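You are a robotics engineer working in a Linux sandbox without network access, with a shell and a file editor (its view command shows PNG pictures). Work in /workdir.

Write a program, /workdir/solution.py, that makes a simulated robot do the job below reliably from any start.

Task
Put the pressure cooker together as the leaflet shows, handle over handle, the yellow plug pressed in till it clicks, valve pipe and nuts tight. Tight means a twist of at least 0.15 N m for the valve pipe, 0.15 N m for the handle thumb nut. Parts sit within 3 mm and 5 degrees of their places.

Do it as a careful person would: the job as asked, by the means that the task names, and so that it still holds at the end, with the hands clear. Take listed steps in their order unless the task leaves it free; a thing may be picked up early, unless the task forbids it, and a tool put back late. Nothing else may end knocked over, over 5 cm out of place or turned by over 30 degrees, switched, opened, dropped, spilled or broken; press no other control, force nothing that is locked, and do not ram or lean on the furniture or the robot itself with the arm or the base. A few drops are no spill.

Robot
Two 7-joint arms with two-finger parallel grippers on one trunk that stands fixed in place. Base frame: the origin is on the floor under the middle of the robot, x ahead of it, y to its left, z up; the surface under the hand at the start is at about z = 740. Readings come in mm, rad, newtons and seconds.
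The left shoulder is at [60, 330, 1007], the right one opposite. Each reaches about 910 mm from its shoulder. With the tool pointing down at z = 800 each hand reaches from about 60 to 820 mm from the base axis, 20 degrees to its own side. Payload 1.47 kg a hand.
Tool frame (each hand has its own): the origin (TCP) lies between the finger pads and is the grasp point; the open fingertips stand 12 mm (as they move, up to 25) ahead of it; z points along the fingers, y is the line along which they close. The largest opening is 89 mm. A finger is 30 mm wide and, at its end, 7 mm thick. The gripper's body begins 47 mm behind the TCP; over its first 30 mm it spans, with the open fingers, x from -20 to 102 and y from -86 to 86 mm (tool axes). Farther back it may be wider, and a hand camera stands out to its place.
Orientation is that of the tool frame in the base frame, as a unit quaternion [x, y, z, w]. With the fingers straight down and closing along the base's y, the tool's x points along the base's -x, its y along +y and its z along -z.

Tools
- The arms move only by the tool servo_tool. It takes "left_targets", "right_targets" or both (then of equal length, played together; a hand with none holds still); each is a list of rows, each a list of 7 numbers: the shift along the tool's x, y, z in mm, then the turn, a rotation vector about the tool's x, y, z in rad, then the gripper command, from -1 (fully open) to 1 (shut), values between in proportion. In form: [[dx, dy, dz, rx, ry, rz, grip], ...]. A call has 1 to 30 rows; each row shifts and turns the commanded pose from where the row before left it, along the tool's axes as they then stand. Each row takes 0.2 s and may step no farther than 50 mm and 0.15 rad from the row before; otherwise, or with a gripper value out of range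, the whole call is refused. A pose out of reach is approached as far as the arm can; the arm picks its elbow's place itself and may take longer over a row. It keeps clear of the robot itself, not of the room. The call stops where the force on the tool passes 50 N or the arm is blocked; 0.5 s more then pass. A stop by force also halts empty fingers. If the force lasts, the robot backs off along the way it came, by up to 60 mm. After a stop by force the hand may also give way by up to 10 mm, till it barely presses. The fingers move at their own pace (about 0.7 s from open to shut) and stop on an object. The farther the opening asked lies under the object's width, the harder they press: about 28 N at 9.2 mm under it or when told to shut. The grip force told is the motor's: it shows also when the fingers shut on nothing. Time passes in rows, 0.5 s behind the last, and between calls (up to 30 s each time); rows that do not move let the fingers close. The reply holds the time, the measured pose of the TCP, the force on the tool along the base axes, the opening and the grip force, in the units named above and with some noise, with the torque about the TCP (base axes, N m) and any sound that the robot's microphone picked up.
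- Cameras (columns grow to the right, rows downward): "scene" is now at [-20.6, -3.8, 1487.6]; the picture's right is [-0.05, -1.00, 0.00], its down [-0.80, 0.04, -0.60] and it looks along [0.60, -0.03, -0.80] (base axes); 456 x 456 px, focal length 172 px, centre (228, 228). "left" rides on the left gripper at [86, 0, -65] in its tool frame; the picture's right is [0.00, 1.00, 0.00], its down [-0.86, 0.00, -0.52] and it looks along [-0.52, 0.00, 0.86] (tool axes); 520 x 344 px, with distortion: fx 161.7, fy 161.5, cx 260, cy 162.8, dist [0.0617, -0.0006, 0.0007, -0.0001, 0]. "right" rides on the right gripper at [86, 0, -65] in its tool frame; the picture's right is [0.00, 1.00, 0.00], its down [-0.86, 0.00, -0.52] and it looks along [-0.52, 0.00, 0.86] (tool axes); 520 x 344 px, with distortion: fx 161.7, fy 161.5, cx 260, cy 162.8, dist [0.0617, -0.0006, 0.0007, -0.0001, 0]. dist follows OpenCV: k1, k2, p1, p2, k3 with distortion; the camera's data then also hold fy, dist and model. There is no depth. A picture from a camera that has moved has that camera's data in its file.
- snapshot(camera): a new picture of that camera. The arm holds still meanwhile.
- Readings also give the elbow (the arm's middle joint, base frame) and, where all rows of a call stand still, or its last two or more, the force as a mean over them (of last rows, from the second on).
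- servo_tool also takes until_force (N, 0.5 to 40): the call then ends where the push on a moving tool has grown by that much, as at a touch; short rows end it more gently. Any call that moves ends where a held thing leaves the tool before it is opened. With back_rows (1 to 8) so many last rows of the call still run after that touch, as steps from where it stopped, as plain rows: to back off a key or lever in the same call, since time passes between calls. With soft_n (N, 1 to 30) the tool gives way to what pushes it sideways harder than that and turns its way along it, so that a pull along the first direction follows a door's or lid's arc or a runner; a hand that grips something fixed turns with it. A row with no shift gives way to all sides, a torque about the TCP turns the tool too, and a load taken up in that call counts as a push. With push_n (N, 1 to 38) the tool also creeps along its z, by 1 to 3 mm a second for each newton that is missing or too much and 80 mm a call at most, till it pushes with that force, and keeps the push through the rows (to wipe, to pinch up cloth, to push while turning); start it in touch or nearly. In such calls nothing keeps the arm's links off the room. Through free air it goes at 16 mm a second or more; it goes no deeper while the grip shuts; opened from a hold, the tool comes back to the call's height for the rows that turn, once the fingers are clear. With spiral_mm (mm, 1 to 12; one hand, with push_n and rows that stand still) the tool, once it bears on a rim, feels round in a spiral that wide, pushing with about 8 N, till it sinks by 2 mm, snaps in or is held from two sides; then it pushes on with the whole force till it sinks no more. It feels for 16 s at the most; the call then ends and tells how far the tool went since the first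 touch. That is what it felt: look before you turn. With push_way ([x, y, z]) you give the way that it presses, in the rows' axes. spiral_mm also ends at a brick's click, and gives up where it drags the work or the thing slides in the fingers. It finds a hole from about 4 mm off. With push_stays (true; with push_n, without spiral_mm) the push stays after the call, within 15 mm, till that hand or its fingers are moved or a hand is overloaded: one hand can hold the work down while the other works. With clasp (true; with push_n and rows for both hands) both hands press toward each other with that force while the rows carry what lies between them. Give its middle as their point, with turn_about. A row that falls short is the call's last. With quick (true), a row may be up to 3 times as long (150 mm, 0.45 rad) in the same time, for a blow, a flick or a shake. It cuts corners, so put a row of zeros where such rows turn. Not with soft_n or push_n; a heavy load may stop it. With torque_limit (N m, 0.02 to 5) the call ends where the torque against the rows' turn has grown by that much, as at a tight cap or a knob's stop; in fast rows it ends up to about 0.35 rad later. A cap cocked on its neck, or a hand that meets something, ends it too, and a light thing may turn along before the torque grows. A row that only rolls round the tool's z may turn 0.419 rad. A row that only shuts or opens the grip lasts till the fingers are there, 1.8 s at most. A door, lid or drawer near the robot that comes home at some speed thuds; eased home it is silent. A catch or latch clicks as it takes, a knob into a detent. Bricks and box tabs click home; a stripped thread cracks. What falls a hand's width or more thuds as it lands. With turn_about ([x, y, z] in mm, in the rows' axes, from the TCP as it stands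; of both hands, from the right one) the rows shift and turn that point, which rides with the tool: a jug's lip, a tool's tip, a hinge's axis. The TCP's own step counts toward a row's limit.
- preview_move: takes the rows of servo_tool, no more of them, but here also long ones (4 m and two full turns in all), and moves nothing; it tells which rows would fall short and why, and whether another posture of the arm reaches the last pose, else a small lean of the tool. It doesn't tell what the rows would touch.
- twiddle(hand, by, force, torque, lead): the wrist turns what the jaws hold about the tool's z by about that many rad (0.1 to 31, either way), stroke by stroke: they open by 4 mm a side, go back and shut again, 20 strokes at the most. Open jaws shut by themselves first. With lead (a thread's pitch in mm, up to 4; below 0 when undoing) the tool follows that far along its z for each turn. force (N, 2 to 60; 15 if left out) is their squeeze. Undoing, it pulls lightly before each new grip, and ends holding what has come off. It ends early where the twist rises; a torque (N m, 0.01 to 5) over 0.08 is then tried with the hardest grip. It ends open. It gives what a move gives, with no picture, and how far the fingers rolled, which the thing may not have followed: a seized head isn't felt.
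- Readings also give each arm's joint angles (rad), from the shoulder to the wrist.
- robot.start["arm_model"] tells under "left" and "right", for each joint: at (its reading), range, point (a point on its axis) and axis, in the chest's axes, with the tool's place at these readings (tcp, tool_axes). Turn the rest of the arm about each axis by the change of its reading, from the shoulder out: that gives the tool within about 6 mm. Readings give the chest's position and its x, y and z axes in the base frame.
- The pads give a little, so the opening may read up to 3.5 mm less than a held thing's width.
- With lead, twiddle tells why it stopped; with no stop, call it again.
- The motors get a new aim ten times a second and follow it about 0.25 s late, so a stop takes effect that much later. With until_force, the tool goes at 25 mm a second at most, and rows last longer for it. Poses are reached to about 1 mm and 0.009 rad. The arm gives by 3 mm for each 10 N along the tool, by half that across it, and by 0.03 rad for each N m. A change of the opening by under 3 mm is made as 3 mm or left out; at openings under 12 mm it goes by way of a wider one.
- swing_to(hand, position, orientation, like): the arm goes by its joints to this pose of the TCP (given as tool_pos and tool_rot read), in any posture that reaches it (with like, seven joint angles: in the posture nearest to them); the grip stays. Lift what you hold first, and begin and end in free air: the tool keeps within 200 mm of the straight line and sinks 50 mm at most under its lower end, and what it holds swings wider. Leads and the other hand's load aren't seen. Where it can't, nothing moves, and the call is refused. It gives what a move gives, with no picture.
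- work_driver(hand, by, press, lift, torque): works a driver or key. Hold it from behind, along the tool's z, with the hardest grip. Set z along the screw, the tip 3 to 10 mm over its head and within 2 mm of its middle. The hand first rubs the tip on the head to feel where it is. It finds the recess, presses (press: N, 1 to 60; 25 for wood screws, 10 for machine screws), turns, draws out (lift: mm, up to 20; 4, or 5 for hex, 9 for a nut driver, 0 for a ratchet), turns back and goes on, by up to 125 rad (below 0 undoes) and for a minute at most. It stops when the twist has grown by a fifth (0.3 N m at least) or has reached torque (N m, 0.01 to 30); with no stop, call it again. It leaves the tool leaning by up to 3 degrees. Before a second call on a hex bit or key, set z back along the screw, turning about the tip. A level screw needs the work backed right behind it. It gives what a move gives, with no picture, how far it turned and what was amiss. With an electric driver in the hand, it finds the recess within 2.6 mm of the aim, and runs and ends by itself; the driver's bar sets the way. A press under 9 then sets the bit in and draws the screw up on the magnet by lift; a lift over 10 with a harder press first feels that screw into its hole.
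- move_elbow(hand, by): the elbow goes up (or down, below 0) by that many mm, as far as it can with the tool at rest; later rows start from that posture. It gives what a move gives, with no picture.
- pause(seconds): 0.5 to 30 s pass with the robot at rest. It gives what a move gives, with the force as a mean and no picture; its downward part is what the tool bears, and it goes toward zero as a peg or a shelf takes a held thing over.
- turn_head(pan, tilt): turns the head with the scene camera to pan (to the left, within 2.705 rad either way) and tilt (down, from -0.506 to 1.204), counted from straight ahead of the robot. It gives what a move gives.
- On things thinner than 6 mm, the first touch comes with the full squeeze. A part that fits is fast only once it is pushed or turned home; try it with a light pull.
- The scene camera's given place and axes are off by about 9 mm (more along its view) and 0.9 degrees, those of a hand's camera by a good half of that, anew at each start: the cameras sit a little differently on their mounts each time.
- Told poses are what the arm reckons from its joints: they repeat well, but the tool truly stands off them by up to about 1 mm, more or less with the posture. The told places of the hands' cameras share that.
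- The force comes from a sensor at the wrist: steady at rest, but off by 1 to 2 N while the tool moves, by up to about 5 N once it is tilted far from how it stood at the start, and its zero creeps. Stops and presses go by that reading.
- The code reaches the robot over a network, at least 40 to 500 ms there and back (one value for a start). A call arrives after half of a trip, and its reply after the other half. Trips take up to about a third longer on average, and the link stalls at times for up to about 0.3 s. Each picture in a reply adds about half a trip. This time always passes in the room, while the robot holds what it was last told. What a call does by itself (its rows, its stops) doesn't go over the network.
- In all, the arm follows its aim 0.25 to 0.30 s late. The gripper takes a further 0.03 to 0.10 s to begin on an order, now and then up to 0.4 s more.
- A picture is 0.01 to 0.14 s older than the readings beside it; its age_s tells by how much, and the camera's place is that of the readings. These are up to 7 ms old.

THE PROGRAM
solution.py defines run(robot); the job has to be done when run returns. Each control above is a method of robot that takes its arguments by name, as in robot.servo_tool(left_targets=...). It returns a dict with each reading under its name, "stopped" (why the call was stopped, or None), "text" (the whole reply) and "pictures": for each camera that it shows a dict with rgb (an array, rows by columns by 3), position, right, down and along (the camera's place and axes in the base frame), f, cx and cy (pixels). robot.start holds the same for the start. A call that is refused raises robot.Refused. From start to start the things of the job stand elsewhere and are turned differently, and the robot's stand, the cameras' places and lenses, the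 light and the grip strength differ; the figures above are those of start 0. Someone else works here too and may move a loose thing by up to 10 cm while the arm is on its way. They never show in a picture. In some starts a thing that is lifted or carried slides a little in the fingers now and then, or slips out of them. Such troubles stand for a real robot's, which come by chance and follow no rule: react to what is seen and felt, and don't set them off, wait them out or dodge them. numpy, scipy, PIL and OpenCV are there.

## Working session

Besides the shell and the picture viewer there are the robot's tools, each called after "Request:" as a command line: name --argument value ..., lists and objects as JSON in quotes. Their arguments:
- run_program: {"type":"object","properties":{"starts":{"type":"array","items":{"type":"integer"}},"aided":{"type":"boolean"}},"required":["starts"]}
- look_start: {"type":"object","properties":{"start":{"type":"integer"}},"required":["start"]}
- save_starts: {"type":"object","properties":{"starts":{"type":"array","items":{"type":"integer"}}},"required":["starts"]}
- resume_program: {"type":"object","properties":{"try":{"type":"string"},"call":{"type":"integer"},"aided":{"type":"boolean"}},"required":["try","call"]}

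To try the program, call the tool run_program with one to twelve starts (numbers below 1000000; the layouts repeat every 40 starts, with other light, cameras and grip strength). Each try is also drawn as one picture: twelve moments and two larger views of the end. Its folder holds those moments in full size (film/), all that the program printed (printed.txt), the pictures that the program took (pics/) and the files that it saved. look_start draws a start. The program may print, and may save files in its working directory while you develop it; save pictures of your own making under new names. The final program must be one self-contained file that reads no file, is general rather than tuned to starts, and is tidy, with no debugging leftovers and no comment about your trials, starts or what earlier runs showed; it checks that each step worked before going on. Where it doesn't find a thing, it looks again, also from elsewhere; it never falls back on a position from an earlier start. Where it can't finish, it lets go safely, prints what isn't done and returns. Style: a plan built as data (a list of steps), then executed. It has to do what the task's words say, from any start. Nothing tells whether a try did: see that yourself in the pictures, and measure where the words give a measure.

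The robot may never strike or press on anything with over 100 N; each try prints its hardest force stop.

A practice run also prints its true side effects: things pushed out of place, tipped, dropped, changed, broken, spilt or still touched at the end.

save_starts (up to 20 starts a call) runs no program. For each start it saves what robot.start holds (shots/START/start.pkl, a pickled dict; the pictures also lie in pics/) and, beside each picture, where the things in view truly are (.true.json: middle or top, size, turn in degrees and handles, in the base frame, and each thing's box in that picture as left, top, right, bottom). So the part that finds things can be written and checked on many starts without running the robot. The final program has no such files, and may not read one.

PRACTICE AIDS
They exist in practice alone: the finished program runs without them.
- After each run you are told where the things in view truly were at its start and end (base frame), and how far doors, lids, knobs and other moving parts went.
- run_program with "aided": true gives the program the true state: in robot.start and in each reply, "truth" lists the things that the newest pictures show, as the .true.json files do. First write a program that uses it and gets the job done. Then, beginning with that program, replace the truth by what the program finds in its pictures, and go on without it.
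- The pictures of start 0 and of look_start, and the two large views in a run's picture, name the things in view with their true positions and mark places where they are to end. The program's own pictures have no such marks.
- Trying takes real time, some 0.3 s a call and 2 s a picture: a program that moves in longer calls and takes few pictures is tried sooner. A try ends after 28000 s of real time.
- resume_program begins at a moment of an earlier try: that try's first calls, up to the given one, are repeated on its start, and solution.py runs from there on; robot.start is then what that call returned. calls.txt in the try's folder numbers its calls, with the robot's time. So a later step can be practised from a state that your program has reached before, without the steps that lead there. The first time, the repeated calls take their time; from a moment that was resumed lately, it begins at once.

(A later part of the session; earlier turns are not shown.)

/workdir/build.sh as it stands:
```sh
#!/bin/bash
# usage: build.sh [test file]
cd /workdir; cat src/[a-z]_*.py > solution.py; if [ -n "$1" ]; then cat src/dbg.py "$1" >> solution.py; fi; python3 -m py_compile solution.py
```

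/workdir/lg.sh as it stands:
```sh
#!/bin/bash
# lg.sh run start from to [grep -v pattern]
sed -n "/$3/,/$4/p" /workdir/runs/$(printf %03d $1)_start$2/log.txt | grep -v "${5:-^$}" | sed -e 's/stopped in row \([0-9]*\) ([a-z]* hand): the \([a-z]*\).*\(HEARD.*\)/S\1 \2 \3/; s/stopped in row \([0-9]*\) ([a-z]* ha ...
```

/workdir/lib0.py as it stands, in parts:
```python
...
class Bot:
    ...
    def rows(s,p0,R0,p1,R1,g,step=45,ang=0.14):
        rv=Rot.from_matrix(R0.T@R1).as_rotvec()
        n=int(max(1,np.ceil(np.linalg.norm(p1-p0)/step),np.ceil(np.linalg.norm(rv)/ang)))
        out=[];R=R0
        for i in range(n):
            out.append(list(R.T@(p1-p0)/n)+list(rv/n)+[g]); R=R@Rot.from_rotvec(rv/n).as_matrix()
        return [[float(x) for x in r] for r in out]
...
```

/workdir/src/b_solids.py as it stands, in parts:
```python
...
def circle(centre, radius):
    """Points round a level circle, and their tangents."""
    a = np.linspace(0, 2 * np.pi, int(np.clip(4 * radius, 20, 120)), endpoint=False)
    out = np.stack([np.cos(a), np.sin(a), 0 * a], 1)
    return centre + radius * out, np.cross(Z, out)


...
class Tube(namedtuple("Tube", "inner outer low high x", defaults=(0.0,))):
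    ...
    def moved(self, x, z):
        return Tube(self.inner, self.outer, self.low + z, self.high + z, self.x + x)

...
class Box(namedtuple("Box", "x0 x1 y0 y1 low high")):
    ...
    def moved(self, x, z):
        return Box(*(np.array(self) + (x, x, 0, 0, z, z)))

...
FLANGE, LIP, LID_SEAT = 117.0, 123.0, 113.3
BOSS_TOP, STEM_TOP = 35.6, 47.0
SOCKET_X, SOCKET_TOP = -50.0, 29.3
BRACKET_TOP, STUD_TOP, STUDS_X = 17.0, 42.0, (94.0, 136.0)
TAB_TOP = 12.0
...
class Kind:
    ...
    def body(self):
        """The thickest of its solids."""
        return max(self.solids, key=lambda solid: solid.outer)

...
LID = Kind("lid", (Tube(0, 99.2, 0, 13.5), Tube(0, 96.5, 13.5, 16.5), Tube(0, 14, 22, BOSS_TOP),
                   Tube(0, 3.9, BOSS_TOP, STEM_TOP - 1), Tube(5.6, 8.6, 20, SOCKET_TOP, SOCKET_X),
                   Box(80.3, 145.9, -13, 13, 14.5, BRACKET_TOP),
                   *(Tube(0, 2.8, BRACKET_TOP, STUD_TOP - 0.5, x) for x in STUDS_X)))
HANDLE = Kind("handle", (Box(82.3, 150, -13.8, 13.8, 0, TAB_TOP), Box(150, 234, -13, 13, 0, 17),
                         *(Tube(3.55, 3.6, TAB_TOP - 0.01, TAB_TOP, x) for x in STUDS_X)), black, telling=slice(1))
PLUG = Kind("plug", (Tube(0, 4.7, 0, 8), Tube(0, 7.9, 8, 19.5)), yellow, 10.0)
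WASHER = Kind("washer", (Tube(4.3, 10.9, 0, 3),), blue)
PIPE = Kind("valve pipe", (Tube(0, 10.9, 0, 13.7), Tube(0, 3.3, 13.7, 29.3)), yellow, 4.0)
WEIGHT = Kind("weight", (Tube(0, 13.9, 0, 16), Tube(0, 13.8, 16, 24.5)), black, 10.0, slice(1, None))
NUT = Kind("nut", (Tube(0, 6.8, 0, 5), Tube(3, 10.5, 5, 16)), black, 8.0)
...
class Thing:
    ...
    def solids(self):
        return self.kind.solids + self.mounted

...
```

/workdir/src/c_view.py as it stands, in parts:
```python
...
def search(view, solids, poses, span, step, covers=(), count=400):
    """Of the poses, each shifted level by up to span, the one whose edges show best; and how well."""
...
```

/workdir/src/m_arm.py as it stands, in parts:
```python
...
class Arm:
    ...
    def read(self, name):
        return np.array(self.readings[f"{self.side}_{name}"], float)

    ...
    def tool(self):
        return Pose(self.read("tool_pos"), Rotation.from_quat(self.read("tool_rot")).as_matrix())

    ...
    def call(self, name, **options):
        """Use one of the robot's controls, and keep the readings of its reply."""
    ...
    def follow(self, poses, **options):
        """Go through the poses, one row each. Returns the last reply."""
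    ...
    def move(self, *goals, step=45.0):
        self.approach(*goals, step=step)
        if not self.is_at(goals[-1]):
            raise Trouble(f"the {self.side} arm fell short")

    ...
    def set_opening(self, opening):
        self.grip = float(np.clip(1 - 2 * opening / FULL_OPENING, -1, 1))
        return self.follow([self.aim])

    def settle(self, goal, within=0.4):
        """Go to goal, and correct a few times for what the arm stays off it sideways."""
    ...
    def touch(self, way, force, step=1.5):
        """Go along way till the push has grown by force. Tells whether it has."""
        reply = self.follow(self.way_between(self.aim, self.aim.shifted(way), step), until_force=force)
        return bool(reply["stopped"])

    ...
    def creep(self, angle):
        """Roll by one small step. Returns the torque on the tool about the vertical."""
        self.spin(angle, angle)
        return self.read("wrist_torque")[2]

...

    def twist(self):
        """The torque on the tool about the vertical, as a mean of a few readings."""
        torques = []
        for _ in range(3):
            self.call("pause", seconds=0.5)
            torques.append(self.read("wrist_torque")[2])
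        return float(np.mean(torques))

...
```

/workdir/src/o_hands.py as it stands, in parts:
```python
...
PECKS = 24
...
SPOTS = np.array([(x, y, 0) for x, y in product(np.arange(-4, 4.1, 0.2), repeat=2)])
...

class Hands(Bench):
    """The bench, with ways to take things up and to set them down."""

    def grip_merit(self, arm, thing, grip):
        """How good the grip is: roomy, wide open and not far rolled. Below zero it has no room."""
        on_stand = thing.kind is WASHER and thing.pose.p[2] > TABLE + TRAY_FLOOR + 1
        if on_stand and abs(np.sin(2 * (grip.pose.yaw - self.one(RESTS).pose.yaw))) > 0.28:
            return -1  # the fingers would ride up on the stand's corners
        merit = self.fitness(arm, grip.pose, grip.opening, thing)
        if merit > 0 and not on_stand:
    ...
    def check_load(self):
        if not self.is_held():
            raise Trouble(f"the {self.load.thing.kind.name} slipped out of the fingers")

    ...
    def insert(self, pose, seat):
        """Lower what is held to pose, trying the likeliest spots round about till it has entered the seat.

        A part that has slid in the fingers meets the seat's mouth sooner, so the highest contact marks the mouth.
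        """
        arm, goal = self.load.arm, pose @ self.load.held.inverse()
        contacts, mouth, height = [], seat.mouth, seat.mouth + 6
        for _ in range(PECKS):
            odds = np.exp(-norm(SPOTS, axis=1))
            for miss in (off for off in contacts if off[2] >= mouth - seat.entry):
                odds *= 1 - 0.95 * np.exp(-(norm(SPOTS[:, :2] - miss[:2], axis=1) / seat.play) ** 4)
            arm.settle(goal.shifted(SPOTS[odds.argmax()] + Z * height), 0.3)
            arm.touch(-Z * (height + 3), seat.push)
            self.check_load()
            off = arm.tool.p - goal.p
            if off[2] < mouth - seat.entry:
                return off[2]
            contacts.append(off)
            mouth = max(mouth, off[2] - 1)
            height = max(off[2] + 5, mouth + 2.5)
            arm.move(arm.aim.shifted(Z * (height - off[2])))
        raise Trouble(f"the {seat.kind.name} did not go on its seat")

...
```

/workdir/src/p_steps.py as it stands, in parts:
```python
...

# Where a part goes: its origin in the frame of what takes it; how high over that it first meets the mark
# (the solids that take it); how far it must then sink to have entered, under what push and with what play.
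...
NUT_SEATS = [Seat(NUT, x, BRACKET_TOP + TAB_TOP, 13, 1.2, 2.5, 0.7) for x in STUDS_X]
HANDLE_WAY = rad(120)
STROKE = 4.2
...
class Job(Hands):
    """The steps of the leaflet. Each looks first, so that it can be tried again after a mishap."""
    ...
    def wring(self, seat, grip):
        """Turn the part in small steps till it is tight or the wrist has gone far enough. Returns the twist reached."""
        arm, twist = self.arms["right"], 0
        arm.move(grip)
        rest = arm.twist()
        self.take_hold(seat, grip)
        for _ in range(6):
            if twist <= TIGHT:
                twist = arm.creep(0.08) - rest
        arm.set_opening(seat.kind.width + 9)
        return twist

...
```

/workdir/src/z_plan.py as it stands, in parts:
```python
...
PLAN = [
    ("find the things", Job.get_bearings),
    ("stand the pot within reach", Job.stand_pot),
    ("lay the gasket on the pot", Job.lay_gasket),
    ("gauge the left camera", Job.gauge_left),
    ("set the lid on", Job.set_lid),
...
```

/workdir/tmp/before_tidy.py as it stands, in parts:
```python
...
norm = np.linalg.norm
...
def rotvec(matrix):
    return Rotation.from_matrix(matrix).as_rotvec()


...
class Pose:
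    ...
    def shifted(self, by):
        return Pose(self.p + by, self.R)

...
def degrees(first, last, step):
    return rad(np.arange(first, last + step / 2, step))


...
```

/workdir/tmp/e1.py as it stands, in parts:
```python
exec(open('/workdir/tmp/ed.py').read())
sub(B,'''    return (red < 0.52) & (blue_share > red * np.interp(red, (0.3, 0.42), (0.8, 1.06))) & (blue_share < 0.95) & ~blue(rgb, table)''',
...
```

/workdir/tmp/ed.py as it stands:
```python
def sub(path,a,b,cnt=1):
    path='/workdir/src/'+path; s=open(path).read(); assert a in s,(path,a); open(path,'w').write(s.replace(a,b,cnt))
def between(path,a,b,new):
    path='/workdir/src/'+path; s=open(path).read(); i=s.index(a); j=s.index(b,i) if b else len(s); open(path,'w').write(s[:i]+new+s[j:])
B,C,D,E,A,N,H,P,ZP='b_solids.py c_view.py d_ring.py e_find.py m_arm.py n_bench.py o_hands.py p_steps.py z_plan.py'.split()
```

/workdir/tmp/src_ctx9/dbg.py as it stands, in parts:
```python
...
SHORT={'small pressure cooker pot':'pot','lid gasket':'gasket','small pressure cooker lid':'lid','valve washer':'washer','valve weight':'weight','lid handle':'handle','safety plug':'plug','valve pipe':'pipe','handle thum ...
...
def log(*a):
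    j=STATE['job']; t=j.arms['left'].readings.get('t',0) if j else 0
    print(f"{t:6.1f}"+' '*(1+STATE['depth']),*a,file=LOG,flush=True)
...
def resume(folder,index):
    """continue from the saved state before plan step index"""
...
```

```bash
cd /workdir && W=160 ./lg.sh 59 87 "screw the valve pipe" "!!!!! screw" "small \|fit \|spot_turn" | head -64
```

```text
 387.6 ===== screw the valve pipe tight
 387.6 > sight right seat valve pipe
 390.4 look #50 right [496.5,-48.3,969.3] y27.9 t180 w 33.5 | lid[544,4,877]y118t0 washer[556,-16,891]y-90t0 plug[579,-60,884]y-161t0
 390.4 < sight [555.6,-16.4,891.9] y118.2 t0
 390.4 > find valve pipe
 395.8 look #51 right [730.3,-195.5,789.9] y-0.3 t155 w 33.5 | pipe[825,-194,751]y-154t90
 401.1 look #52 right [730.2,-300.4,790.9] y-0.1 t155 w 33.5 | weight[675,-335,757]y-90t0
 401.1 identify valve pipe [811.8,-200.3,750.9] y27.2 t90 [ 824.9 -193.6 750.9]
 401.1 < find valve pipe [811.8,-200.3,750.9] y27.2 t90
 401.1 > make_room right valve pipe [811.8,-200.3,750.9] y27.2 t90
 401.1 > take right valve pipe [811.8,-200.3,750.9] y27.2 t90 ([817.8,-197.3,768.8] y27.2 t156,31.80,21.80)
 404.4 . right  [ 730. -300.5 789.6] F [ 0.2 -0.3 0.4] Tz 0.0 w 30.8 
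 407.9 look #53 right [817.5,-197.0,800.5] y27.7 t156 w 30.8 | pipe[825,-194,751]y-154t90
 407.9 coverage 0.90
 409.9 . right {uf: 5} [ 817.4 -196.9 771.2] F [0.1 0.1 0.2] Tz 0.0 w 30.8 
 413.7 . right {uf: 3} [ 818.2 -197. 769.4] F [ 0.1 -0.1 1.1] Tz -0.01 w 30.8 S4 force
 414.7 . right  [ 818.2 -197.1 769.7] F [ 0.4 -0.8 1.2] Tz 0.0 w 21.9 
 414.7 < take [-14.1,-0.0,14.4] y179.3 t66
 415.9 > lay_down [568.7,-313.1,754.9] y-7.0 t90
 423.4 . right {uf: 3} [ 575.9 -314.1 773.3] F [ 0. -0.5 0.7] Tz 0.0 w 21.9 S13 force
 424.3 . right  [ 575.8 -314.1 773.2] F [ 0.2 -0.5 0.5] Tz 0.01 w 32.1 
 425.3 > find valve pipe
 428.8 look #54 right [516.5,-315.1,824.2] y0.1 t180 w 32.1 | pipe[584,-312,755]y87t90 nut[560,-396,752]y-90t0
 434.1 look #55 right [516.4,-210.1,823.6] y0.1 t180 w 32.1 | nut[534,-183,748]y26t0
 434.1 identify valve pipe [569.2,-311.5,754.9] y-2.4 t90 [ 583.8 -312.1 754.9]
 434.1 < find valve pipe [569.2,-311.5,754.9] y-2.4 t90
 434.1 > take right valve pipe [569.2,-311.5,754.9] y-2.4 t90 ([591.6,-312.4,770.7] y-2.4 t172,37.80,21.80)
 435.8 . right  [ 516.4 -210.1 823.5] F [ 0.3 -0.3 0.6] Tz -0.02 w 38.1 
 439.9 look #56 right [591.6,-312.2,803.0] y-2.3 t172 w 38.1 | weight[675,-336,757]y-90t0 pipe[584,-312,755]y87t90 nut[560,-396,752]y-90t0
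 439.9 coverage 0.87
 441.9 . right {uf: 5} [ 592.2 -312.4 773.5] F [ 0.2 -0.2 0.4] Tz -0.01 w 38.1 
 444.3 . right {uf: 3} [ 591.9 -312.3 770.1] F [-0.2 -0.3 0.4] Tz -0.01 w 38.1 S4 force
 445.3 . right  [ 592.2 -312.5 771.2] F [ 1. -0.6 2.6] Tz -0.01 w 21.6 
 445.3 < take [-20.6,-0.0,19.3] y-0.3 t98
 453.2 look #57 right [541.7,-24.4,937.5] y31.9 t98 w 21.6 | gasket[555,-16,861]y-89t0 lid[544,4,877]y118t0 washer[556,-16,891]y-90t0 plug[579,-60,884]y-161t0 p
 453.2 > insert [555.6,-16.4,891.9] y30.0 t0 seat valve pipe
 457.0 . right {uf: 3} [541.4 -25.3 922.7] F [ 0.3 -0.2 0.5] Tz 0.01 w 21.6 S7 force
 463.5 . right {uf: 3} [541.7 -24.7 921. ] F [ 0.2 -0.6 -3.1] Tz 0.05 w 21.6 S6 force
 463.5 < insert 6.04
 464.5 . right  [541.9 -23.5 922.9] F [ 0. -0.4 0.1] Tz 0.03 w 30.5 
 465.5 . right  [542.1 -24.2 952.7] F [ 0. -0.4 0.2] Tz 0.02 w 30.5 HEARD thud,thud
 465.5 > run_down seat valve pipe 8
 465.5 > sight right seat valve pipe
 466.3 > swing [497.1,-48.7,969.6] y28.2 t180
 470.8 . right swung [ 496.6 -48.9 1029.8] F [-0.1 -0.6 0. ] Tz -0.02 w 30.5 
 471.8 < swing True
 472.8 look #58 right [497.4,-48.8,969.7] y28.2 t180 w 30.5 | lid[545,6,877]y118t0 washer[556,-15,891]y-84t0 plug[579,-59,884]y-161t0
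 472.8 < sight [556.3,-14.8,891.9] y118.4 t0
 480.9 . right  [556.6 -15.2 919.9] F [-0.6 -1.6 0.6] Tz -0.02 w 7.6 
 480.9 ! run_down Trouble(the fingers missed the valve pipe on its thread)
 480.9 !!!!! screw the valve pipe tight Trouble(the fingers missed the valve pipe on its thread)
 506.6 ===== screw the valve pipe tight
 506.6 > sight right seat valve pipe
 515.5 . right  [497.3 -46.6 969.3] F [-0.1 -0.2 0.3] Tz -0.02 w 20.0 
 516.5 look #62 right [497.5,-46.5,969.2] y28.2 t180 w 20.0 | lid[545,6,877]y118t0 washer[556,-15,890]y-84t0 plug[579,-59,884]y-161t0
 516.5 < sight [556.4,-14.8,891.9] y118.4 t0
 516.5 > find valve pipe
 516.5 > survey [0. 0. 0.]
 521.8 . left  [ 560.1 329. 1028.3] F [ 0.7 0.2 -0.6] Tz -0.05 w 56.4 
 522.8 look #63 left [560.0,328.7,1028.4] y0.1 t160 w 56.4 | 
 525.5 . right  [ 561. -321.6 1027.9] F [ 0.1 -0.5 0.4] Tz 0.0 w 20.0 
 526.5 look #64 right [561.0,-321.6,1027.8] y-0.1 t160 w 20.0 | 
 528.4 . left  [ 399. 450.1 1019.5] F [ 0.4 -0.6 -0.3] Tz -0.01 w 56.4 
 530.8 . right  [ 580.9 -1.6 1058.2] F [-0.4 -0.2 0.4] Tz -0.02 w 20.0 
```

```bash
cd /workdir && cat > tmp/pk2.py <<'E'
import re,glob,sys
kind=sys.argv[1]
for f in sorted(glob.glob('/workdir/runs/0[3-9]*_start*/log.txt')):
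    L=open(f).read().split('\n')
    for i,l in enumerate(L):
        if '> insert' in l and l.endswith('seat '+kind):
            look=next(x for x in L[i::-1] if 'look #' in x); tilt=int(re.search(r' t(\d+) w',look).group(1))
            tr=re.search(kind.split()[-1]+r'\[[^ ]*',look)
            seq=[]
            for x in L[i+1:]:
                m=re.search(r'until_force.*?\[ *([-\d.]+) +([-\d.]+) +([-\d.]+) *\] F \[ *([-\d.]+) +([-\d.]+) +([-\d.]+) *\]',x)
                if m: seq.append(tuple(map(float,m.groups())))
                if '< insert' in x or '! insert' in x: end=x.split()[-1]; break
            try: e=float(end)
            except: e=0
            if (tilt<150)==(sys.argv[2]=='h'): print(f.split('/')[3],tilt,tr and tr.group(0),l.split('insert')[1].split('] ')[0],' '.join(f'{s[2]-seq[-1][2]+e:.1f}({s[5]:.1f})' for s in seq))
E
python3 tmp/pk2.py "valve pipe" h; python3 tmp/pk2.py "valve pipe" v | awk '{s=""; for(i=7;i<=NF;i++){split($i,a,"("); s=s" "a[1]}; printf "%s;",s}'; sed -n '/^ *45[3-9]\.\|^ *46[0-5]\./p' runs/059_start87/log.txt | cut -c1-260 | head; grep -n " 45[3-9]\.\| 46[0-5]\." runs/059_start87/calls.txt | tr '\n' ';'
```

```text
033_start7 97 pipe[563,-20,928]y-123t25  [561.8, -20.8, 891.9 0.7(0.3) 1.5(0.2) 1.5(0.1) 1.7(0.3) 1.0(0.4) 0.9(0.1) 1.3(0.0) 1.3(0.0) 1.5(0.0) 1.6(-0.3) 1.9(0.0) 0.4(-0.1) 0.3(-0.1) 0.1(0.0) 0.6(0.4) 1.0(-0.5) 1.3(-0.1) 0.5(-0.1) 1.1(0.0) 1.4(-0.2) 1.9(0.1) 1.1(0.2) 1.2(0.1) 0.0(0.0)
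033_start7 98 pipe[562,-20,929]y-162t2  [562.1, -20.4, 891.9 5.2(0.4)
035_start11 98 pipe[540,-18,926]y-138t2  [540.8, -17.1, 891.9 -4.6(-0.6) -4.3(-0.3) -4.4(-0.2) -2.5(-1.1) -4.1(0.2) -2.2(-1.2) -4.4(-0.6) -3.9(-0.3) -3.8(-0.3) -0.8(-0.3) -4.1(-0.4) -1.3(0.1) -0.7(-0.7) -0.6(-0.1) -0.7(-0.1) -1.0(-0.4) -0.7(-0.2) -0.7(-0.1) -3.9(-0.3) -1.9(-1.2) -0.5(-0.3) -3.3(0.2) -0.2(0.0) 0.0(0.3)
035_start21 98 pipe[543,-78,929]y168t1  [542.3, -78.0, 891.9 4.9(1.3)
035_start36 98 pipe[543,-16,928]y-139t1  [543.7, -15.7, 891.9 5.2(-0.1)
037_start11 98 pipe[541,-20,927]y-161t0  [540.8, -18.6, 891.9 5.9(-0.1)
037_start7 98 pipe[559,-19,928]y-160t3  [559.5, -17.8, 891.9 5.8(0.1)
056_start11 98 pipe[544,-19,926]y-137t4  [542.6, -18.6, 891.9 8.0(-0.1) 8.4(-0.6) 10.5(-0.8) 8.5(0.0) 10.8(-0.6) 10.2(-0.8) 11.8(-0.2) 8.4(0.3)
056_start33 98 pipe[543,11,930]y-121t1  [542.3, 11.0, 891.9 5.3(1.7)
056_start36 98 pipe[543,-18,928]y-163t1  [544.3, -16.6, 891.9 5.7(-0.5)
059_start113 98 pipe[543,0,929]y-143t1  [543.2, 0.5, 891.9 5.5(1.9)
059_start116 98 pipe[544,-18,929]y-137t1  [542.7, -19.5, 891.9 5.8(-0.5)
059_start87 98 pipe[556,-16,929]y-160t1  [555.6, -16.4, 891.9 7.7(0.5) 6.0(-3.1)
059_start91 98 pipe[542,-13,931]y-179t1  [542.2, -11.3, 891.9 3.8(-2.1)
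 5.3; 5.1; 4.8; 5.0; 6.6; 5.0; 5.0; 6.8 4.9; 5.3; 5.2; 5.0; 5.1; 4.9; 5.0; 5.4; 4.0; 4.8; 5.2; 4.8; 4.9; 4.8; 5.1; 4.7; 5.0; 5.3; 5.0; 5.0; 5.0; 4.8; 5.0; 5.0; 4.7; 4.9; -7.0 -6.7 -6.7 -4.9 -6.5 -4.4 -6.3 -3.4 -4.9 -6.1 -4.0 -2.6 -5.1 -2.0 -1.8 -4.5 -1.6 -4.4 -4.1 -1.4 -1.2 -1.3 -4.3 0.0; 5.0; 4.9; 5.0; 5.1; 5.0; 4.9; 5.0; 4.9; 5.3; 5.1; 4.8; 7.6 8.1 5.2; 5.0; 5.0; 4.9; 5.1; 5.0; 4.9; 4.8; 5.2; 4.9; 4.9; 5.2; 5.2; 4.9; 4.8; 5.0; 5.2; 4.9; 4.8; 5.2; 5.0; 4.7; 5.0; 5.3; 5.1; 453.2  look #57 right [541.7, -24.4, 937.5] y31.9 t98 w 21.6 | gasket[555,-16,861]y-89t0 lid[544,4,877]y118t0 washer[556,-16,891]y-90t0 plug[579,-60,884]y-161t0 pipe[556,-16,929]y-160t1
 453.2  fit [555.9, -16.3, 853.3] y118.6 t0 share 0.83
 453.2  > insert [555.6, -16.4, 891.9] y30.0 t0 seat valve pipe
 457.0   . right {'until_force': 3} [541.4 -25.3 922.7] F [ 0.3 -0.2  0.5] Tz 0.01 w 21.6 stopped in row 7 (right hand): the force on the tool changed by as muc 
 463.5   . right {'until_force': 3} [541.7 -24.7 921. ] F [ 0.2 -0.6 -3.1] Tz 0.05 w 21.6 stopped in row 6 (right hand): the force on the tool changed by as muc 
 463.5  < insert 6.04
 464.5  . right {} [541.9 -23.5 922.9] F [ 0.  -0.4  0.1] Tz 0.03 w 30.5  
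 465.5  . right {} [542.1 -24.2 952.7] F [ 0.  -0.4  0.2] Tz 0.02 w 30.5  HEARD thud, thud
 465.5  > run_down seat valve pipe 8
 465.5   > sight right seat valve pipe
317:317 453.2 s pause;318:318 453.3 s snapshot;319:319 454.2 s servo_tool;320:320 455.0 s servo_tool;321:321 457.0 s servo_tool;322:322 457.8 s servo_tool;323:323 458.6 s servo_tool;324:324 459.4 s servo_tool;325:325 460.2 s servo_tool;326:326 460.9 s servo_tool;327:327 461.7 s servo_tool;328:328 463.5 s servo_tool;329:329 464.5 s servo_tool;330:330 465.5 s servo_tool;
```

```bash
cd /workdir && cat > tmp/x1.py <<'E'
resume('059_start87',9)
def run(robot):
    job=Job(robot); arm=job.arms['right']; arm.grip=1.0
    def st(tag):
        print(tag,arm.tool.p,np.round(np.degrees(rotvec(arm.aim.R.T@arm.tool.R)),2).tolist(),arm.read('force'),np.round(arm.read('joint angles'),2).tolist())
    def see():
        arm.look(); print([(SHORT[t['name']],t['centre'],t['yaw'],t['tilt']) for t in STATE['truth'] if SHORT.get(t['name']) in('pipe','washer')])
    st('start')
    for _ in range(4): arm.call('pause',seconds=.5); st('pause')
    see()
    for _ in range(3): arm.follow([arm.aim]); st('still')
    see()
    arm.set_opening(30.8); st('open'); see()
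    arm.move(arm.aim.shifted(Z*30),step=15); st('up'); see()
E
./build.sh tmp/x1.py
```

```text
(no output)
```

Request:
resume_program --try "059_start87" --call 328 --aided true

```text
start 87: the program ran to its end; ended at 477 s after 17 calls; force stops 0; side effects: none; picture: runs/060_start87/film.png
truly, at the start (base frame, mm): small pressure cooker pot middle [674.0, -9.0, 805.0], turned -15.0 degrees; lid gasket middle [715.0, -335.0, 756.0], turned -90.0 degrees; small pressure cooker lid middle [694.0, 282.0, 767.0], turned 179.0 degrees; valve washer middle [740.0, -300.0, 753.0], turned -90.0 degrees; valve weight middle [675.0, -335.0, 757.0], turned -90.0 degrees; lid handle middle [542.0, 284.0, 753.0], turned -91.0 degrees; safety plug middle [561.0, -358.0, 752.0], turned -177.0 degrees; valve pipe middle [825.0, -194.0, 751.0], turned -154.0 degrees; handle thumb nut middle [534.0, -183.0, 748.0], turned 26.0 degrees; handle thumb nut middle [560.0, -395.0, 752.0], turned -90.0 degrees
truly, at the end (base frame, mm): small pressure cooker pot middle [521.0, 44.0, 805.0], turned 118.0 degrees; lid gasket middle [555.0, -17.0, 861.0], turned -89.0 degrees; small pressure cooker lid middle [545.0, 4.0, 877.0], turned 118.0 degrees; valve washer middle [556.0, -16.0, 891.0], turned -85.0 degrees; valve weight middle [675.0, -336.0, 757.0], turned -90.0 degrees; lid handle middle [542.0, 284.0, 753.0], turned -91.0 degrees; safety plug middle [580.0, -60.0, 884.0], turned -161.0 degrees; valve pipe middle [556.0, -16.0, 912.0], turned -156.0 degrees; handle thumb nut middle [534.0, -183.0, 748.0], turned 26.0 degrees; handle thumb nut middle [560.0, -395.0, 752.0], turned -90.0 degrees; brown tray middle [667.0, 283.0, 746.0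], turned -91.0 degrees; beige tray middle [665.0, -336.0, 746.0], turned -90.0 degrees
start [541.3 -24.7 921. ] [0.0, 0.0, 0.0] [ 0.2 -0.6 -3.1] [-0.11, 0.83, 0.8, 2.44, 0.06, -1.39, -0.57]
pause [541.8 -24.  922.7] [0.11, -0.22, 0.13] [-0.1 -0.3 -0.1] [-0.11, 0.82, 0.81, 2.44, 0.06, -1.38, -0.57]
pause [541.8 -24.  922.7] [-0.01, -0.19, 0.22] [ 0.  -0.3 -0.2] [-0.11, 0.82, 0.81, 2.44, 0.06, -1.38, -0.57]
pause [541.8 -24.  922.7] [0.11, -0.22, 0.13] [ 0.  -0.3 -0.3] [-0.11, 0.82, 0.81, 2.44, 0.06, -1.38, -0.57]
pause [541.8 -24.  922.7] [-0.01, -0.19, 0.22] [ 0.1 -0.2 -0.3] [-0.11, 0.82, 0.81, 2.44, 0.06, -1.38, -0.57]
[('washer', [555.0, -17.0, 891.0], -84.0, 0), ('pipe', [556.0, -16.0, 914.0], -162.0, 0)]
still [541.8 -24.  922.7] [-0.0, -0.14, 0.17] [ 0.  -0.4  0. ] [-0.11, 0.82, 0.81, 2.44, 0.06, -1.38, -0.57]
still [541.8 -24.  922.7] [-0.0, -0.11, 0.12] [-0.1 -0.2 -0.1] [-0.11, 0.82, 0.81, 2.44, 0.06, -1.38, -0.57]
still [541.8 -24.  922.7] [-0.0, -0.08, 0.09] [ 0.  -0.3  0. ] [-0.11, 0.82, 0.81, 2.44, 0.06, -1.38, -0.57]
[('washer', [555.0, -17.0, 891.0], -84.0, 0), ('pipe', [556.0, -16.0, 914.0], -162.0, 0)]
open [541.8 -23.9 922.8] [0.01, -0.0, 0.05] [ 0.  -0.5  0.2] [-0.11, 0.82, 0.81, 2.44, 0.06, -1.38, -0.57]
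[('washer', [556.0, -16.0, 891.0], -85.0, 0), ('pipe', [556.0, -16.0, 912.0], -156.0, 0)]
up [541.3 -24.3 952.5] [-0.0, -0.06, 0.06] [ 0.1 -0.3  0.4] [-0.15, 0.71, 0.86, 2.47, 0.12, -1.32, -0.54]
[('washer', [556.0, -16.0, 891.0], -85.0, 0), ('pipe', [556.0, -16.0, 912.0], -156.0, 0)]
```

```bash
cd /workdir && for k in plug; do python3 tmp/pk2.py $k h | grep "^0[45]" | awk '{s=""; for(i=7;i<=NF;i++){s=s" "$i}; sub("_start","/",$1); printf "%s%s; ",$1,s}'; done; echo; for k in plug washer weight nut; do echo "== $k"; python3 tmp/pk2.py $k v | grep "^05" | awk '{s=""; for(i=7;i<=NF;i++){split($i,a,"("); s=s" "a[1]}; printf "%s;",s}'; echo; done;  python3 tmp/pk2.py nut h | grep "^0[45]"; python3 tmp/pk2.py weight h | grep "^0[45]"
```

```text
044/12 -0.1(5.5); 044/17 0.7(4.7); 044/18 0.9(1.4); 044/19 2.6(1.4); 044/20 10.0(2.0) 10.1(1.5) 9.2(1.2) 4.6(1.7); 044/23 6.2(0.1) 6.7(-0.3) 7.2(0.3) 7.1(0.1) 6.9(0.0) 7.2(0.0) 7.3(0.2) 1.8(1.1); 044/24 5.9(0.1) 5.9(0.5) 6.7(1.1) 5.8(0.3) 0.1(6.4); 044/26 5.3(0.2); 044/27 6.2(0.1) 6.7(0.2) 6.1(0.4) 6.0(0.4) 7.0(0.1) 6.0(0.2) 6.7(0.3) 5.5(0.6) 7.4(0.6) 5.9(0.5) 6.0(0.2) 4.8(0.1); 051/12 3.9(-0.3); 051/20 5.9(1.7) 6.1(1.4) 6.2(1.4) 6.2(1.3) 6.2(1.4) 6.0(1.2) 6.0(1.1) 5.2(0.8); 051/24 8.2(0.4) 7.7(0.1) 9.0(1.0) 8.6(0.1) 8.6(0.6) 6.8(0.4) 7.2(0.4) 7.9(0.1) 8.8(0.9) 8.7(1.1) 7.4(0.5) 8.5(0.6) 7.8(0.3) 7.5(0.7) 7.7(0.2) 8.7(0.9) 7.4(0.8) 8.6(0.6) 7.2(0.6) 8.6(1.0) 7.3(0.3) 8.7(1.1) 2.1(1.3); 051/29 1.1(1.6); 051/32 5.6(-0.3) 4.5(-0.2); 051/34 1.7(0.0); 051/37 7.5(-0.1) 7.1(-0.2) 7.8(0.0) 9.2(0.4) 6.7(-0.4) 6.7(-0.6) 6.7(-0.1) 6.1(-1.0) 6.4(-0.2) 9.0(0.2) 6.6(-0.3) 6.9(0.0) 8.5(0.1) 8.7(0.2) 7.8(0.2) 8.7(-0.3) 6.8(0.1) 7.2(0.2) 8.0(-0.4) 2.2(1.3); 051/39 5.7(-1.0) 6.3(-0.5) 6.4(-1.0) 7.1(-0.7) 1.4(0.2); 051/5 1.1(0.3); 056/11 1.4(0.2); 056/12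 0.9(0.8); 056/13 6.8(-0.5) 7.4(-0.8) 8.5(0.0) 8.4(-0.1) 6.1(-0.7) 6.5(-0.6) 6.8(-0.7) 7.0(-0.5) 7.2(0.0) 6.6(-0.1) 7.1(0.4) 8.3(-0.1) 6.9(-0.6) 8.4(0.0) 7.7(-0.6) 8.4(0.2) 8.4(0.4) 8.4(0.3) 8.3(0.2) 5.7(-1.7) 8.3(0.2) 8.6(0.3) 1.6(0.6); 056/2 6.8(-0.7) 6.9(-0.7) 2.8(0.5); 056/20 6.4(1.7) 6.4(1.7) 6.3(1.4) 6.5(1.3) 6.7(1.5) 5.5(0.9); 056/22 1.4(1.0); 056/31 3.2(-0.6); 056/32 5.7(-0.2) 5.1(-0.9); 056/36 1.0(0.6); 056/38 0.7(5.4); 056/5 5.0(-0.5); 058/110 6.2(-0.1) 1.1(5.8); 058/115 5.4(0.7); 058/81 0.9(6.2); 058/82 1.2(1.6); 058/86 0.7(2.4); 058/88 5.5(0.2); 058/89 6.8(0.4) 5.9(0.2) 6.2(0.7) 7.3(0.9) 7.5(0.1) 8.3(0.9) 7.0(0.3) 7.5(0.4) 1.7(1.5); 058/90 0.9(6.2); 058/94 5.2(-1.0); 059/101 1.1(0.0); 059/103 0.5(7.2); 059/116 7.0(0.5) 7.6(1.4) 7.6(0.9) 8.1(1.2) 7.5(1.8) 7.9(1.0) 2.2(2.2); 059/84 0.4(1.5); 059/87 5.8(0.2) 7.9(0.8) 5.7(0.2) 6.0(0.1) 1.3(6.0); 059/91 5.5(-2.4) 5.5(-2.3) 6.2(-1.7) 6.0(-1.6) 6.2(-2.0) 1.2(-0.9); 059/95 6.6(-0.9) 5.9(-0.6) 7.1(-0.5) 6.5(-0.9) 1.4(1.1); 059/96 5.6(-1.2) 6.2(-0.9) 6.8(-0.8) 1.4(0.3); 059/97 0.6(5.6); 059/98 0.6(0.2); 059/99 4.8(-0.8); 
== plug
 5.4; 5.2; 0.5; 0.3; 5.6 5.6 0.6; 5.8 6.1 6.4 5.6 6.1 5.9 7.2 1.0;
== washer
 0.7; 2.1; 2.0; 4.7; 4.1; 2.0; 2.8; 4.2; 3.1; 4.1; 9.9 3.5; 3.0; 1.7; 9.2 2.7; 3.5; 9.7 2.1; 3.2; 9.7 4.0; 2.5; 9.3 3.2; 9.4 9.0 8.9 9.6 9.4 9.6 10.0 9.8 4.7; 3.6; 3.8; 3.3; 3.1; 2.7; 9.6 9.4 3.3; 3.9; 3.6; 3.2; 3.3; 3.5; 3.6; 2.5; 3.9; 3.8; 2.6; 2.6; 3.9; 3.3; 3.4; 2.8; 3.7; 3.9; 9.1 2.8; 2.1;
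== weight
 0.0; 9.4 1.8; 0.6; 0.8; 0.7; 0.5; 0.7; 1.1; 0.9; 0.9; 0.5; 0.8; 0.5; 13.6 0.6; 0.9; 0.8; 6.6 13.3 14.3 0.7; 0.8; 1.5; 13.4 0.7; 0.6; 12.9 0.9; 0.9; 12.9 0.7; 1.1; 0.4; 0.9; 0.8; 0.6; 1.0; 1.5; 14.0 0.9; 0.9; 12.6 13.8 0.7; 0.7; 13.0 12.9 0.7; 0.7; 2.3; 0.6; 0.6; 13.4 0.8; 0.8; 0.8;
== nut
 5.0; 5.5; 5.4; 5.5; 9.8; 5.7; 10.9; 5.7; 5.6; 10.5; 5.0; 4.4; 3.4; 10.9; 10.9; 10.7; 5.7; 10.5; 10.7; 5.8; 5.6; 9.7; 5.4; 5.8; 6.0; 10.5; 4.4; 5.7; 10.3; 10.1; 10.2; 10.5; 5.1; 5.5; 5.6; 5.4; 5.3; 10.2; 5.6; 5.8; 5.7; 5.8; 5.7; 5.3; 5.2; 10.5; 9.3; 10.6; 9.8; 5.8; 10.1; 9.8; 5.8; 10.8; 10.2; 5.6; 9.8; 5.6; 5.9; 9.8; 10.5; 5.7; 9.9; 6.0; 5.6; 10.0; 10.1; 10.2; 5.4; 5.7; 10.7; 10.4; 9.9; 10.4; 6.0; 5.5; 5.4; 5.3; 5.7; 5.5; 5.6; 10.5; 10.3; 5.7; 11.0; 5.7; 5.5;
051_start34 97 weight[559,81,948]y-16t1  [560.2, 80.9, 905.6 1.1(-1.0)
```

```bash
cd /workdir && cat > tmp/pk3.py <<'E'
import re,glob,sys,numpy as np,cv2
kind='plug'; rows=[]
for f in sorted(glob.glob('/workdir/runs/05*_start*/log.txt')):
    L=open(f).read().split('\n')
    for i,l in enumerate(L):
        if '> insert' in l and l.endswith('seat '+kind):
            look=next(x for x in L[i::-1] if 'look #' in x); m=re.search(r' y([-\d.]+) t(\d+) w',look); yaw=np.radians(float(m.group(1))); tilt=int(m.group(2))
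            if tilt>150: continue
            seq=[]
            for x in L[i+1:]:
                m=re.search(r'until_force.*?\[ *([-\d.]+) +([-\d.]+) +([-\d.]+) *\] F \[ *([-\d.]+) +([-\d.]+) +([-\d.]+) *\]',x)
                if m: seq.append(tuple(map(float,m.groups())))
                if '< insert' in x or '! insert' in x: end=x.split()[-1]; break
            try: e=float(end)
            except: continue
            s=np.array(seq); s[:,2]+=e-s[-1,2]
            seat=np.array(eval(l.split('insert')[1].split('] ')[0]+']')); yaw=np.radians(float(re.search(r' y([-\d.]+) t',l).group(1)))
            a=np.array([np.cos(yaw),np.sin(yaw)]); b=np.array([-a[1],a[0]])
            d=seat[:2]-s[:,:2]
            if (d@a).mean()<0: a,b=-a,-b
            q=np.c_[-(d@a),-(d@b),s[:,2],s[:,3:5]@a,s[:,3:5]@b]; rows.append((f.split('/')[3],q))
im=np.full((3*220,6*220,3),255,np.uint8); k=0
for n,q in rows:
    if len(q)>=4 and k<17:
        o=np.array([k%6*220+110,k//6*220+110]); k+=1
        cv2.rectangle(im,tuple((o-109).tolist()),tuple((o+109).tolist()),(200,200,200)); cv2.putText(im,n,tuple((o+(-105,-95)).tolist()),0,.4,(0,0,0))
        for j,(x,y,z,fx,fy) in enumerate(q):
            c=o+(np.array([x+20,-y])*32).astype(int); col=(0,0,255) if z<3.5 else (0,150,0) if z<6.5 else (255,0,0) if z<7.5 else (0,0,0)
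            cv2.putText(im,f'{z:.1f}',tuple((c+(-9,4)).tolist()),0,.33,col); cv2.line(im,tuple(c.tolist()),tuple((c+(np.array([fx,-fy])*8).astype(int)).tolist()),(180,180,180))
            if j==0: cv2.circle(im,tuple(c.tolist()),11,(0,0,0))
o=np.array([5*220+110,2*220+110])
for n,q in rows:
    for x,y,z,_,_ in q[[0,-1]]: cv2.circle(im,tuple((o+(np.array([x+20,-y])*32).astype(int)).tolist()),2,(0,0,255) if z<3.5 else (0,150,0),-1)
cv2.imwrite('/workdir/tmp/m.png',im)
ok=np.array([q[-1] for n,q in rows if q[-1,2]<3.5]); print(len(ok),ok[:,:2].mean(0),ok[:,:2].std(0)); f=np.array([q[0] for n,q in rows]); print(f[:,:2].mean(0),f[:,:2].std(0))
E
python3 tmp/pk3.py
```

```text
30 [-19.46442793  -0.17332601] [0.57484137 0.48876819]
[-19.12057994  -0.14140736] [0.55064129 0.43928459]
```

View /workdir/tmp/m.png

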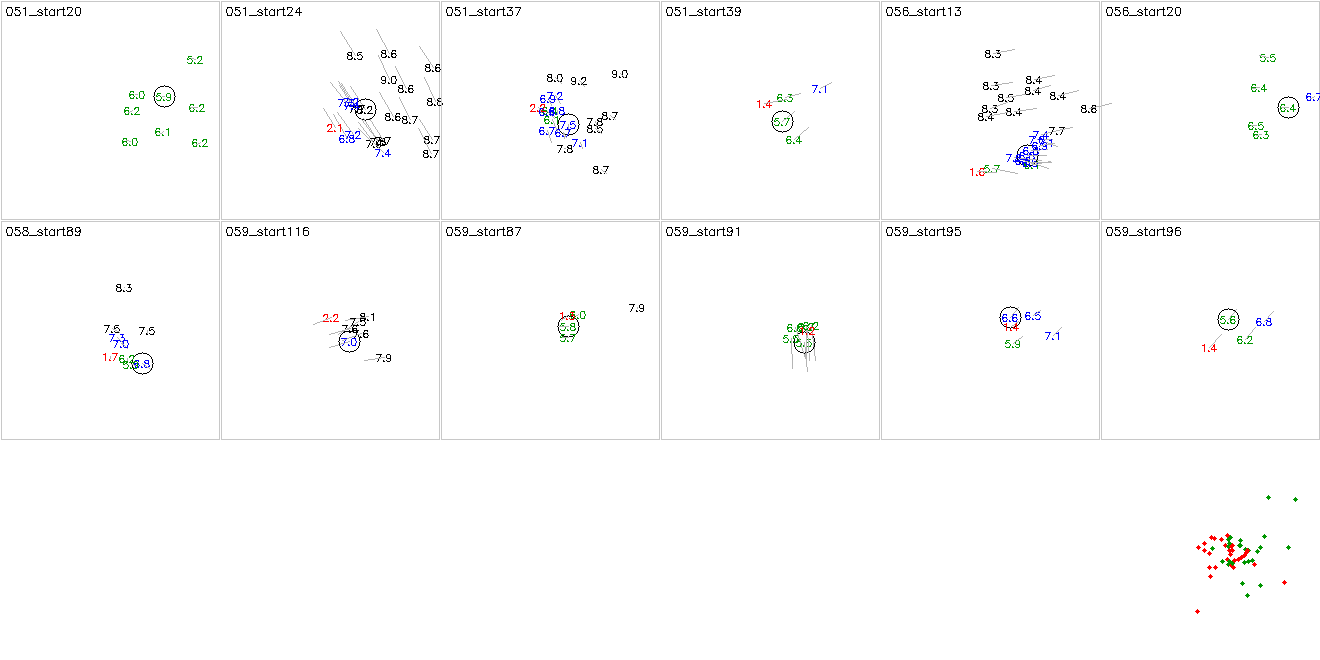

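```bash
cd /workdir && grep -l spiral_mm runs/*/solution.py | tr '\n' ' '; grep -h "spiral" runs/*/log.txt runs/*/printed.txt 2>/dev/null | head -5 | cut -c1-220; for r in 056_start13 056_start20 059_start116 058_start89 051_start24; do t=$(grep -m1 "> insert.*seat plug" runs/$r/log.txt | awk '{print $1}'); echo $r $t $(grep " $t s" runs/$r/calls.txt | tr '\n' ';'); grep -B4 -m1 "> insert.*seat plug" runs/$r/log.txt | grep "look\|take\|insert" | sed 's/gasket[^ ]* //; s/lid[^ ]* //' | cut -c1-150; done
```

```text
runs/013_start3/solution.py spiral t 195.2 [598.7 -20.6 910.4] F [-7.   1.1  9.2] T [0.03, 0.23, -0.01] w 16.1 gf 28.2 j7 0.469 the right tool went since the first touch: [-0.3, 1.0, -0.1]
056_start13 304.9 183 304.9 s pause;
 296.7  < take [-25.1, 0.0, 22.6] y1.1 t98
 304.9  look #41 right [551.0, -73.9, 924.7] y42.2 t98 w 15.5 | plug[565,-61,906]y-149t0
 304.9  > insert [566.5, -61.9, 874.6] y40.0 t0 seat plug
056_start20 432.1 272 432.1 s pause;
 423.7  < take [-25.7, 0.0, 21.6] y0.9 t98
 432.1  look #60 right [553.8, -63.2, 925.3] y39.4 t98 w 16.0 | plug[571,-54,908]y-94t0
 432.1  > insert [567.1, -50.9, 874.6] y40.0 t0 seat plug
059_start116 391.4 214 391.4 s pause;
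 383.4  < take [-25.9, 0.0, 22.9] y-2.3 t98
 391.4  look #50 right [550.1, -73.7, 925.1] y30.0 t98 w 15.6 | plug[567,-64,905]y176t0
 391.4  > insert [566.4, -64.0, 874.6] y30.0 t0 seat plug
058_start89 377.8 211 377.8 s pause;
 369.0  < take [-25.9, -0.0, 23.5] y1.0 t98
 377.8  look #44 right [547.2, -71.0, 925.2] y29.3 t98 w 15.6 | plug[563,-61,905]y-159t1
 377.8  > insert [564.4, -61.2, 874.6] y30.0 t0 seat plug
051_start24 312.4 207 312.4 s pause;208 312.4 s snapshot;
 303.8  < take [-25.7, -0.0, 22.1] y0.2 t98
 312.4  look #44 right [547.3, -71.9, 925.0] y31.7 t98 w 15.5 | plug[564,-60,905]y-138t0
 312.4  > insert [564.5, -63.5, 874.6] y30.0 t0 seat plug
```

```bash
cd /workdir && cat >> tmp/pk3.py <<'E'
D=[]
for n,q in rows:
    if q[-1,2]<3.5:
        for x,y,z,_,_ in q[:-1]: D.append((np.hypot(x-q[-1,0],y-q[-1,1]),z,z-q[-1,2]))
D=np.array(D)
for a,b in zip([0,.2,.4,.6,.8,1,1.2,1.5,1.8,2.2],[.2,.4,.6,.8,1,1.2,1.5,1.8,2.2,9]):
    m=(D[:,0]>=a)&(D[:,0]<b); print(a,m.sum(),D[m,1].mean().round(1),D[m,1].std().round(2),D[m,2].mean().round(1),D[m,2].std().round(2))
for n,q in rows:
    if n in('056_start13','051_start37'): print(n,np.round(q[:,:3]-(*q[0,:2],0),1).tolist())
E
python3 tmp/pk3.py; W=130 ./lg.sh 56 20 "> insert.*seat plug" "press the plug" "small \|fit \|spot_turn\|until_force" | head -30
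```

```text
30 [-19.46442793  -0.17332601] [0.57484137 0.48876819]
[-19.12057994  -0.14140736] [0.55064129 0.43928459]
0 1 6.2 0.0 5.0 0.0
0.2 6 6.3 0.36 4.6 0.41
0.4 11 6.2 0.5 4.6 0.37
0.6 12 6.7 0.59 4.7 0.53
0.8 7 7.2 0.65 5.2 0.46
1 10 7.2 0.78 5.2 0.62
1.2 9 7.1 0.59 5.4 0.37
1.5 9 7.4 0.89 5.5 0.79
1.8 10 7.6 0.69 5.8 0.5
2.2 25 8.4 0.44 6.6 0.33
051_start37 [[0.0, 0.0, 7.5], [0.4, -0.6, 7.1], [0.9, 0.1, 7.8], [0.4, 1.4, 9.2], [-0.1, -0.3, 6.7], [-0.7, -0.2, 6.7], [-0.1, -0.3, 6.7], [-0.5, 0.2, 6.1], [-0.6, 0.4, 6.4], [1.6, 1.6, 9.0], [-0.7, 0.4, 6.6], [-0.7, 0.8, 6.9], [0.8, -0.1, 8.5], [1.3, 0.3, 8.7], [-0.1, -0.8, 7.8], [1.0, -1.4, 8.7], [-0.3, 0.4, 6.8], [-0.4, 0.9, 7.2], [-0.4, 1.5, 8.0], [-1.0, 0.6, 2.2]]
056_start13 [[0.0, 0.0, 6.8], [0.4, 0.7, 7.4], [-0.7, 1.9, 8.5], [0.2, 2.4, 8.4], [0.2, -0.3, 6.1], [0.1, -0.2, 6.5], [0.1, 0.2, 6.8], [0.3, 0.5, 7.0], [-0.4, -0.0, 7.2], [-0.1, -0.2, 6.6], [0.6, 0.4, 7.1], [-1.2, 1.5, 8.3], [0.4, 0.3, 6.9], [0.2, 2.1, 8.4], [0.9, 0.8, 7.7], [1.0, 1.9, 8.4], [-0.4, 1.4, 8.4], [-1.3, 1.2, 8.4], [-1.1, 2.2, 8.3], [-1.1, -0.4, 5.7], [-1.1, 3.2, 8.3], [1.9, 1.5, 8.6], [-1.6, -0.5, 1.6]]
 432.1 > insert [567.1,-50.9,874.6] y40.0 t0 seat plug
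 469.8 < insert 5.49
 470.8 . right  [552.2 -61.3 908.4] F [-0.4 -0.6 0.9] Tz 0.03 w 27.5 
 471.8 > bears seat plug
 471.8 > find lid right
 472.6 > swing [455.7,3.3,1002.6] y31.3 t180
 477.7 . right swung [ 455.8 3.3 1062.9] F [-0.3 -0.5 0. ] Tz 0.0 w 27.5 
 478.8 < swing True
 479.9 look #61 right [455.7,3.5,1002.9] y31.3 t180 w 27.5 | 
 479.9 < find lid [541.7,-8.6,853.3] y121.2 t0
 479.9 coverage 0.83
 479.9 < bears True
 479.9 ===== press the plug home
```

```bash
cd /workdir && python3 - <<'E'
exec(open('tmp/ed.py').read())
sub(H,'''class Hands(Bench):
''','''def likeliest_spot(misses, seat):
    """Where the seat most likely is, after these contacts: at none of them, but nearer to those that went deeper."""
    away = norm(SPOTS[:, None, :2] - misses[:, :2], axis=2)
    higher = misses[:, 2] - seat.mouth + np.maximum(seat.funnel - away, 0)
    common = higher.sum(1) / (len(misses) + 0.15)
    odds = (1 - 0.95 * np.exp(-(away / seat.play) ** 4)) * (0.05 + np.exp(-2.5 * (higher - common[:, None]) ** 2))
    return SPOTS[np.argmax(np.log(odds).sum(1) - norm(SPOTS, axis=1) - np.abs(common))]


class Hands(Bench):
''')
between(H,'''        contacts, mouth, height = [], seat.mouth''','''            contacts.append(off)''','''        push = seat.push + 2 * (goal.R[2, 2] > -0.8)  # a level hand moves less smoothly
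        contacts, drift, mouth, height = np.zeros((0, 3)), np.zeros(3), seat.mouth, seat.mouth + 6
        for _ in range(PECKS):
            spot = likeliest_spot(contacts[contacts[:, 2] >= mouth - seat.entry], seat)
            arm.settle(goal.shifted(spot - drift + Z * height), 0.3)
            arm.touch(-Z * (height + 3), push)
            arm.rest()
            self.check_load()
            off = arm.tool.p - goal.p
            if off[2] < mouth - seat.entry:
                return off[2]
            drift = np.clip(drift + 0.7 * (off - spot) * (1, 1, 0), -2, 2)
''')
sub(H,'''            contacts.append(off)
''','''            contacts = np.vstack([contacts, off])
''')
sub(A,'''    def twist(self):
''','''    def rest(self):
        """Let the arm come to rest."""
        self.call("pause", seconds=0.5)

    def twist(self):
''')
sub(A,'''            self.call("pause", seconds=0.5)
            torques''','''            self.rest()
            torques''')
sub(A,'''        self.call("pause", seconds=0.5)
        picture''','''        self.rest()
        picture''')
between(P,'# Where a part goes','HANDLE_WAY =','''# Where a part goes: x and z of its origin in the frame of what takes it; how high over that it meets the seat's mouth;
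# how far it must then sink to have entered, under what push, with what play and through how wide a funnel; and the
# solids that mark the seat in a picture.
Seat = namedtuple("Seat", "kind x z mouth entry push play funnel mark", defaults=(0, ()))
RIM_SEAT = Seat(LID, 0, LID_SEAT, 12, 9, 5, 2.0)
PLUG_SEAT = Seat(PLUG, SOCKET_X, SOCKET_TOP - 8, 8.3, 4.3, 6, 0.5, 2.8, LID.solids[4:5])
WASHER_SEAT = Seat(WASHER, 0, BOSS_TOP, 11.4, 4, 3, 0.55, 0, LID.solids[2:4])
PIPE_SEAT = Seat(PIPE, 0, BOSS_TOP + 3, 8.4, 2.0, 3, 0.7, 1.8, LID.solids[2:4])
WEIGHT_SEAT = Seat(WEIGHT, 0, BOSS_TOP + 16.7, 15.6, 10, 3, 0.7, 0, (PIPE.body.moved(0, BOSS_TOP + 3),))
HANDLE_SEAT = Seat(HANDLE, 0, BRACKET_TOP, 25, 19, 4, 0.7)
NUT_SEATS = [Seat(NUT, x, BRACKET_TOP + TAB_TOP, 13, 1.2, 2.5, 0.7) for x in STUDS_X]
''')
sub(P,'''        rest = arm.twist()
''','''        zero = arm.twist()
''')
sub(P,'arm.creep(0.08) - rest','arm.creep(0.08) - zero')
E
cat > tmp/x1.py <<'E'
del PLAN[10:]
E
./build.sh tmp/x1.py; sed -n '/def insert/,/def back_off/p' src/o_hands.py
```

```text
    def insert(self, pose, seat):
        """Lower what is held to pose, trying the likeliest spots round about till it has entered the seat.

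        A part that has slid in the fingers meets the seat's mouth sooner, so the highest contact marks the mouth.
        """
        arm, goal = self.load.arm, pose @ self.load.held.inverse()
        push = seat.push + 2 * (goal.R[2, 2] > -0.8)  # a level hand moves less smoothly
        contacts, drift, mouth, height = np.zeros((0, 3)), np.zeros(3), seat.mouth, seat.mouth + 6
        for _ in range(PECKS):
            spot = likeliest_spot(contacts[contacts[:, 2] >= mouth - seat.entry], seat)
            arm.settle(goal.shifted(spot - drift + Z * height), 0.3)
            arm.touch(-Z * (height + 3), push)
            arm.rest()
            self.check_load()
            off = arm.tool.p - goal.p
            if off[2] < mouth - seat.entry:
                return off[2]
            drift = np.clip(drift + 0.7 * (off - spot) * (1, 1, 0), -2, 2)
            contacts = np.vstack([contacts, off])
            mouth = max(mouth, off[2] - 1)
            height = max(off[2] + 5, mouth + 2.5)
            arm.move(arm.aim.shifted(Z * (height - off[2])))
        raise Trouble(f"the {seat.kind.name} did not go on its seat")

    def back_off(self):
```

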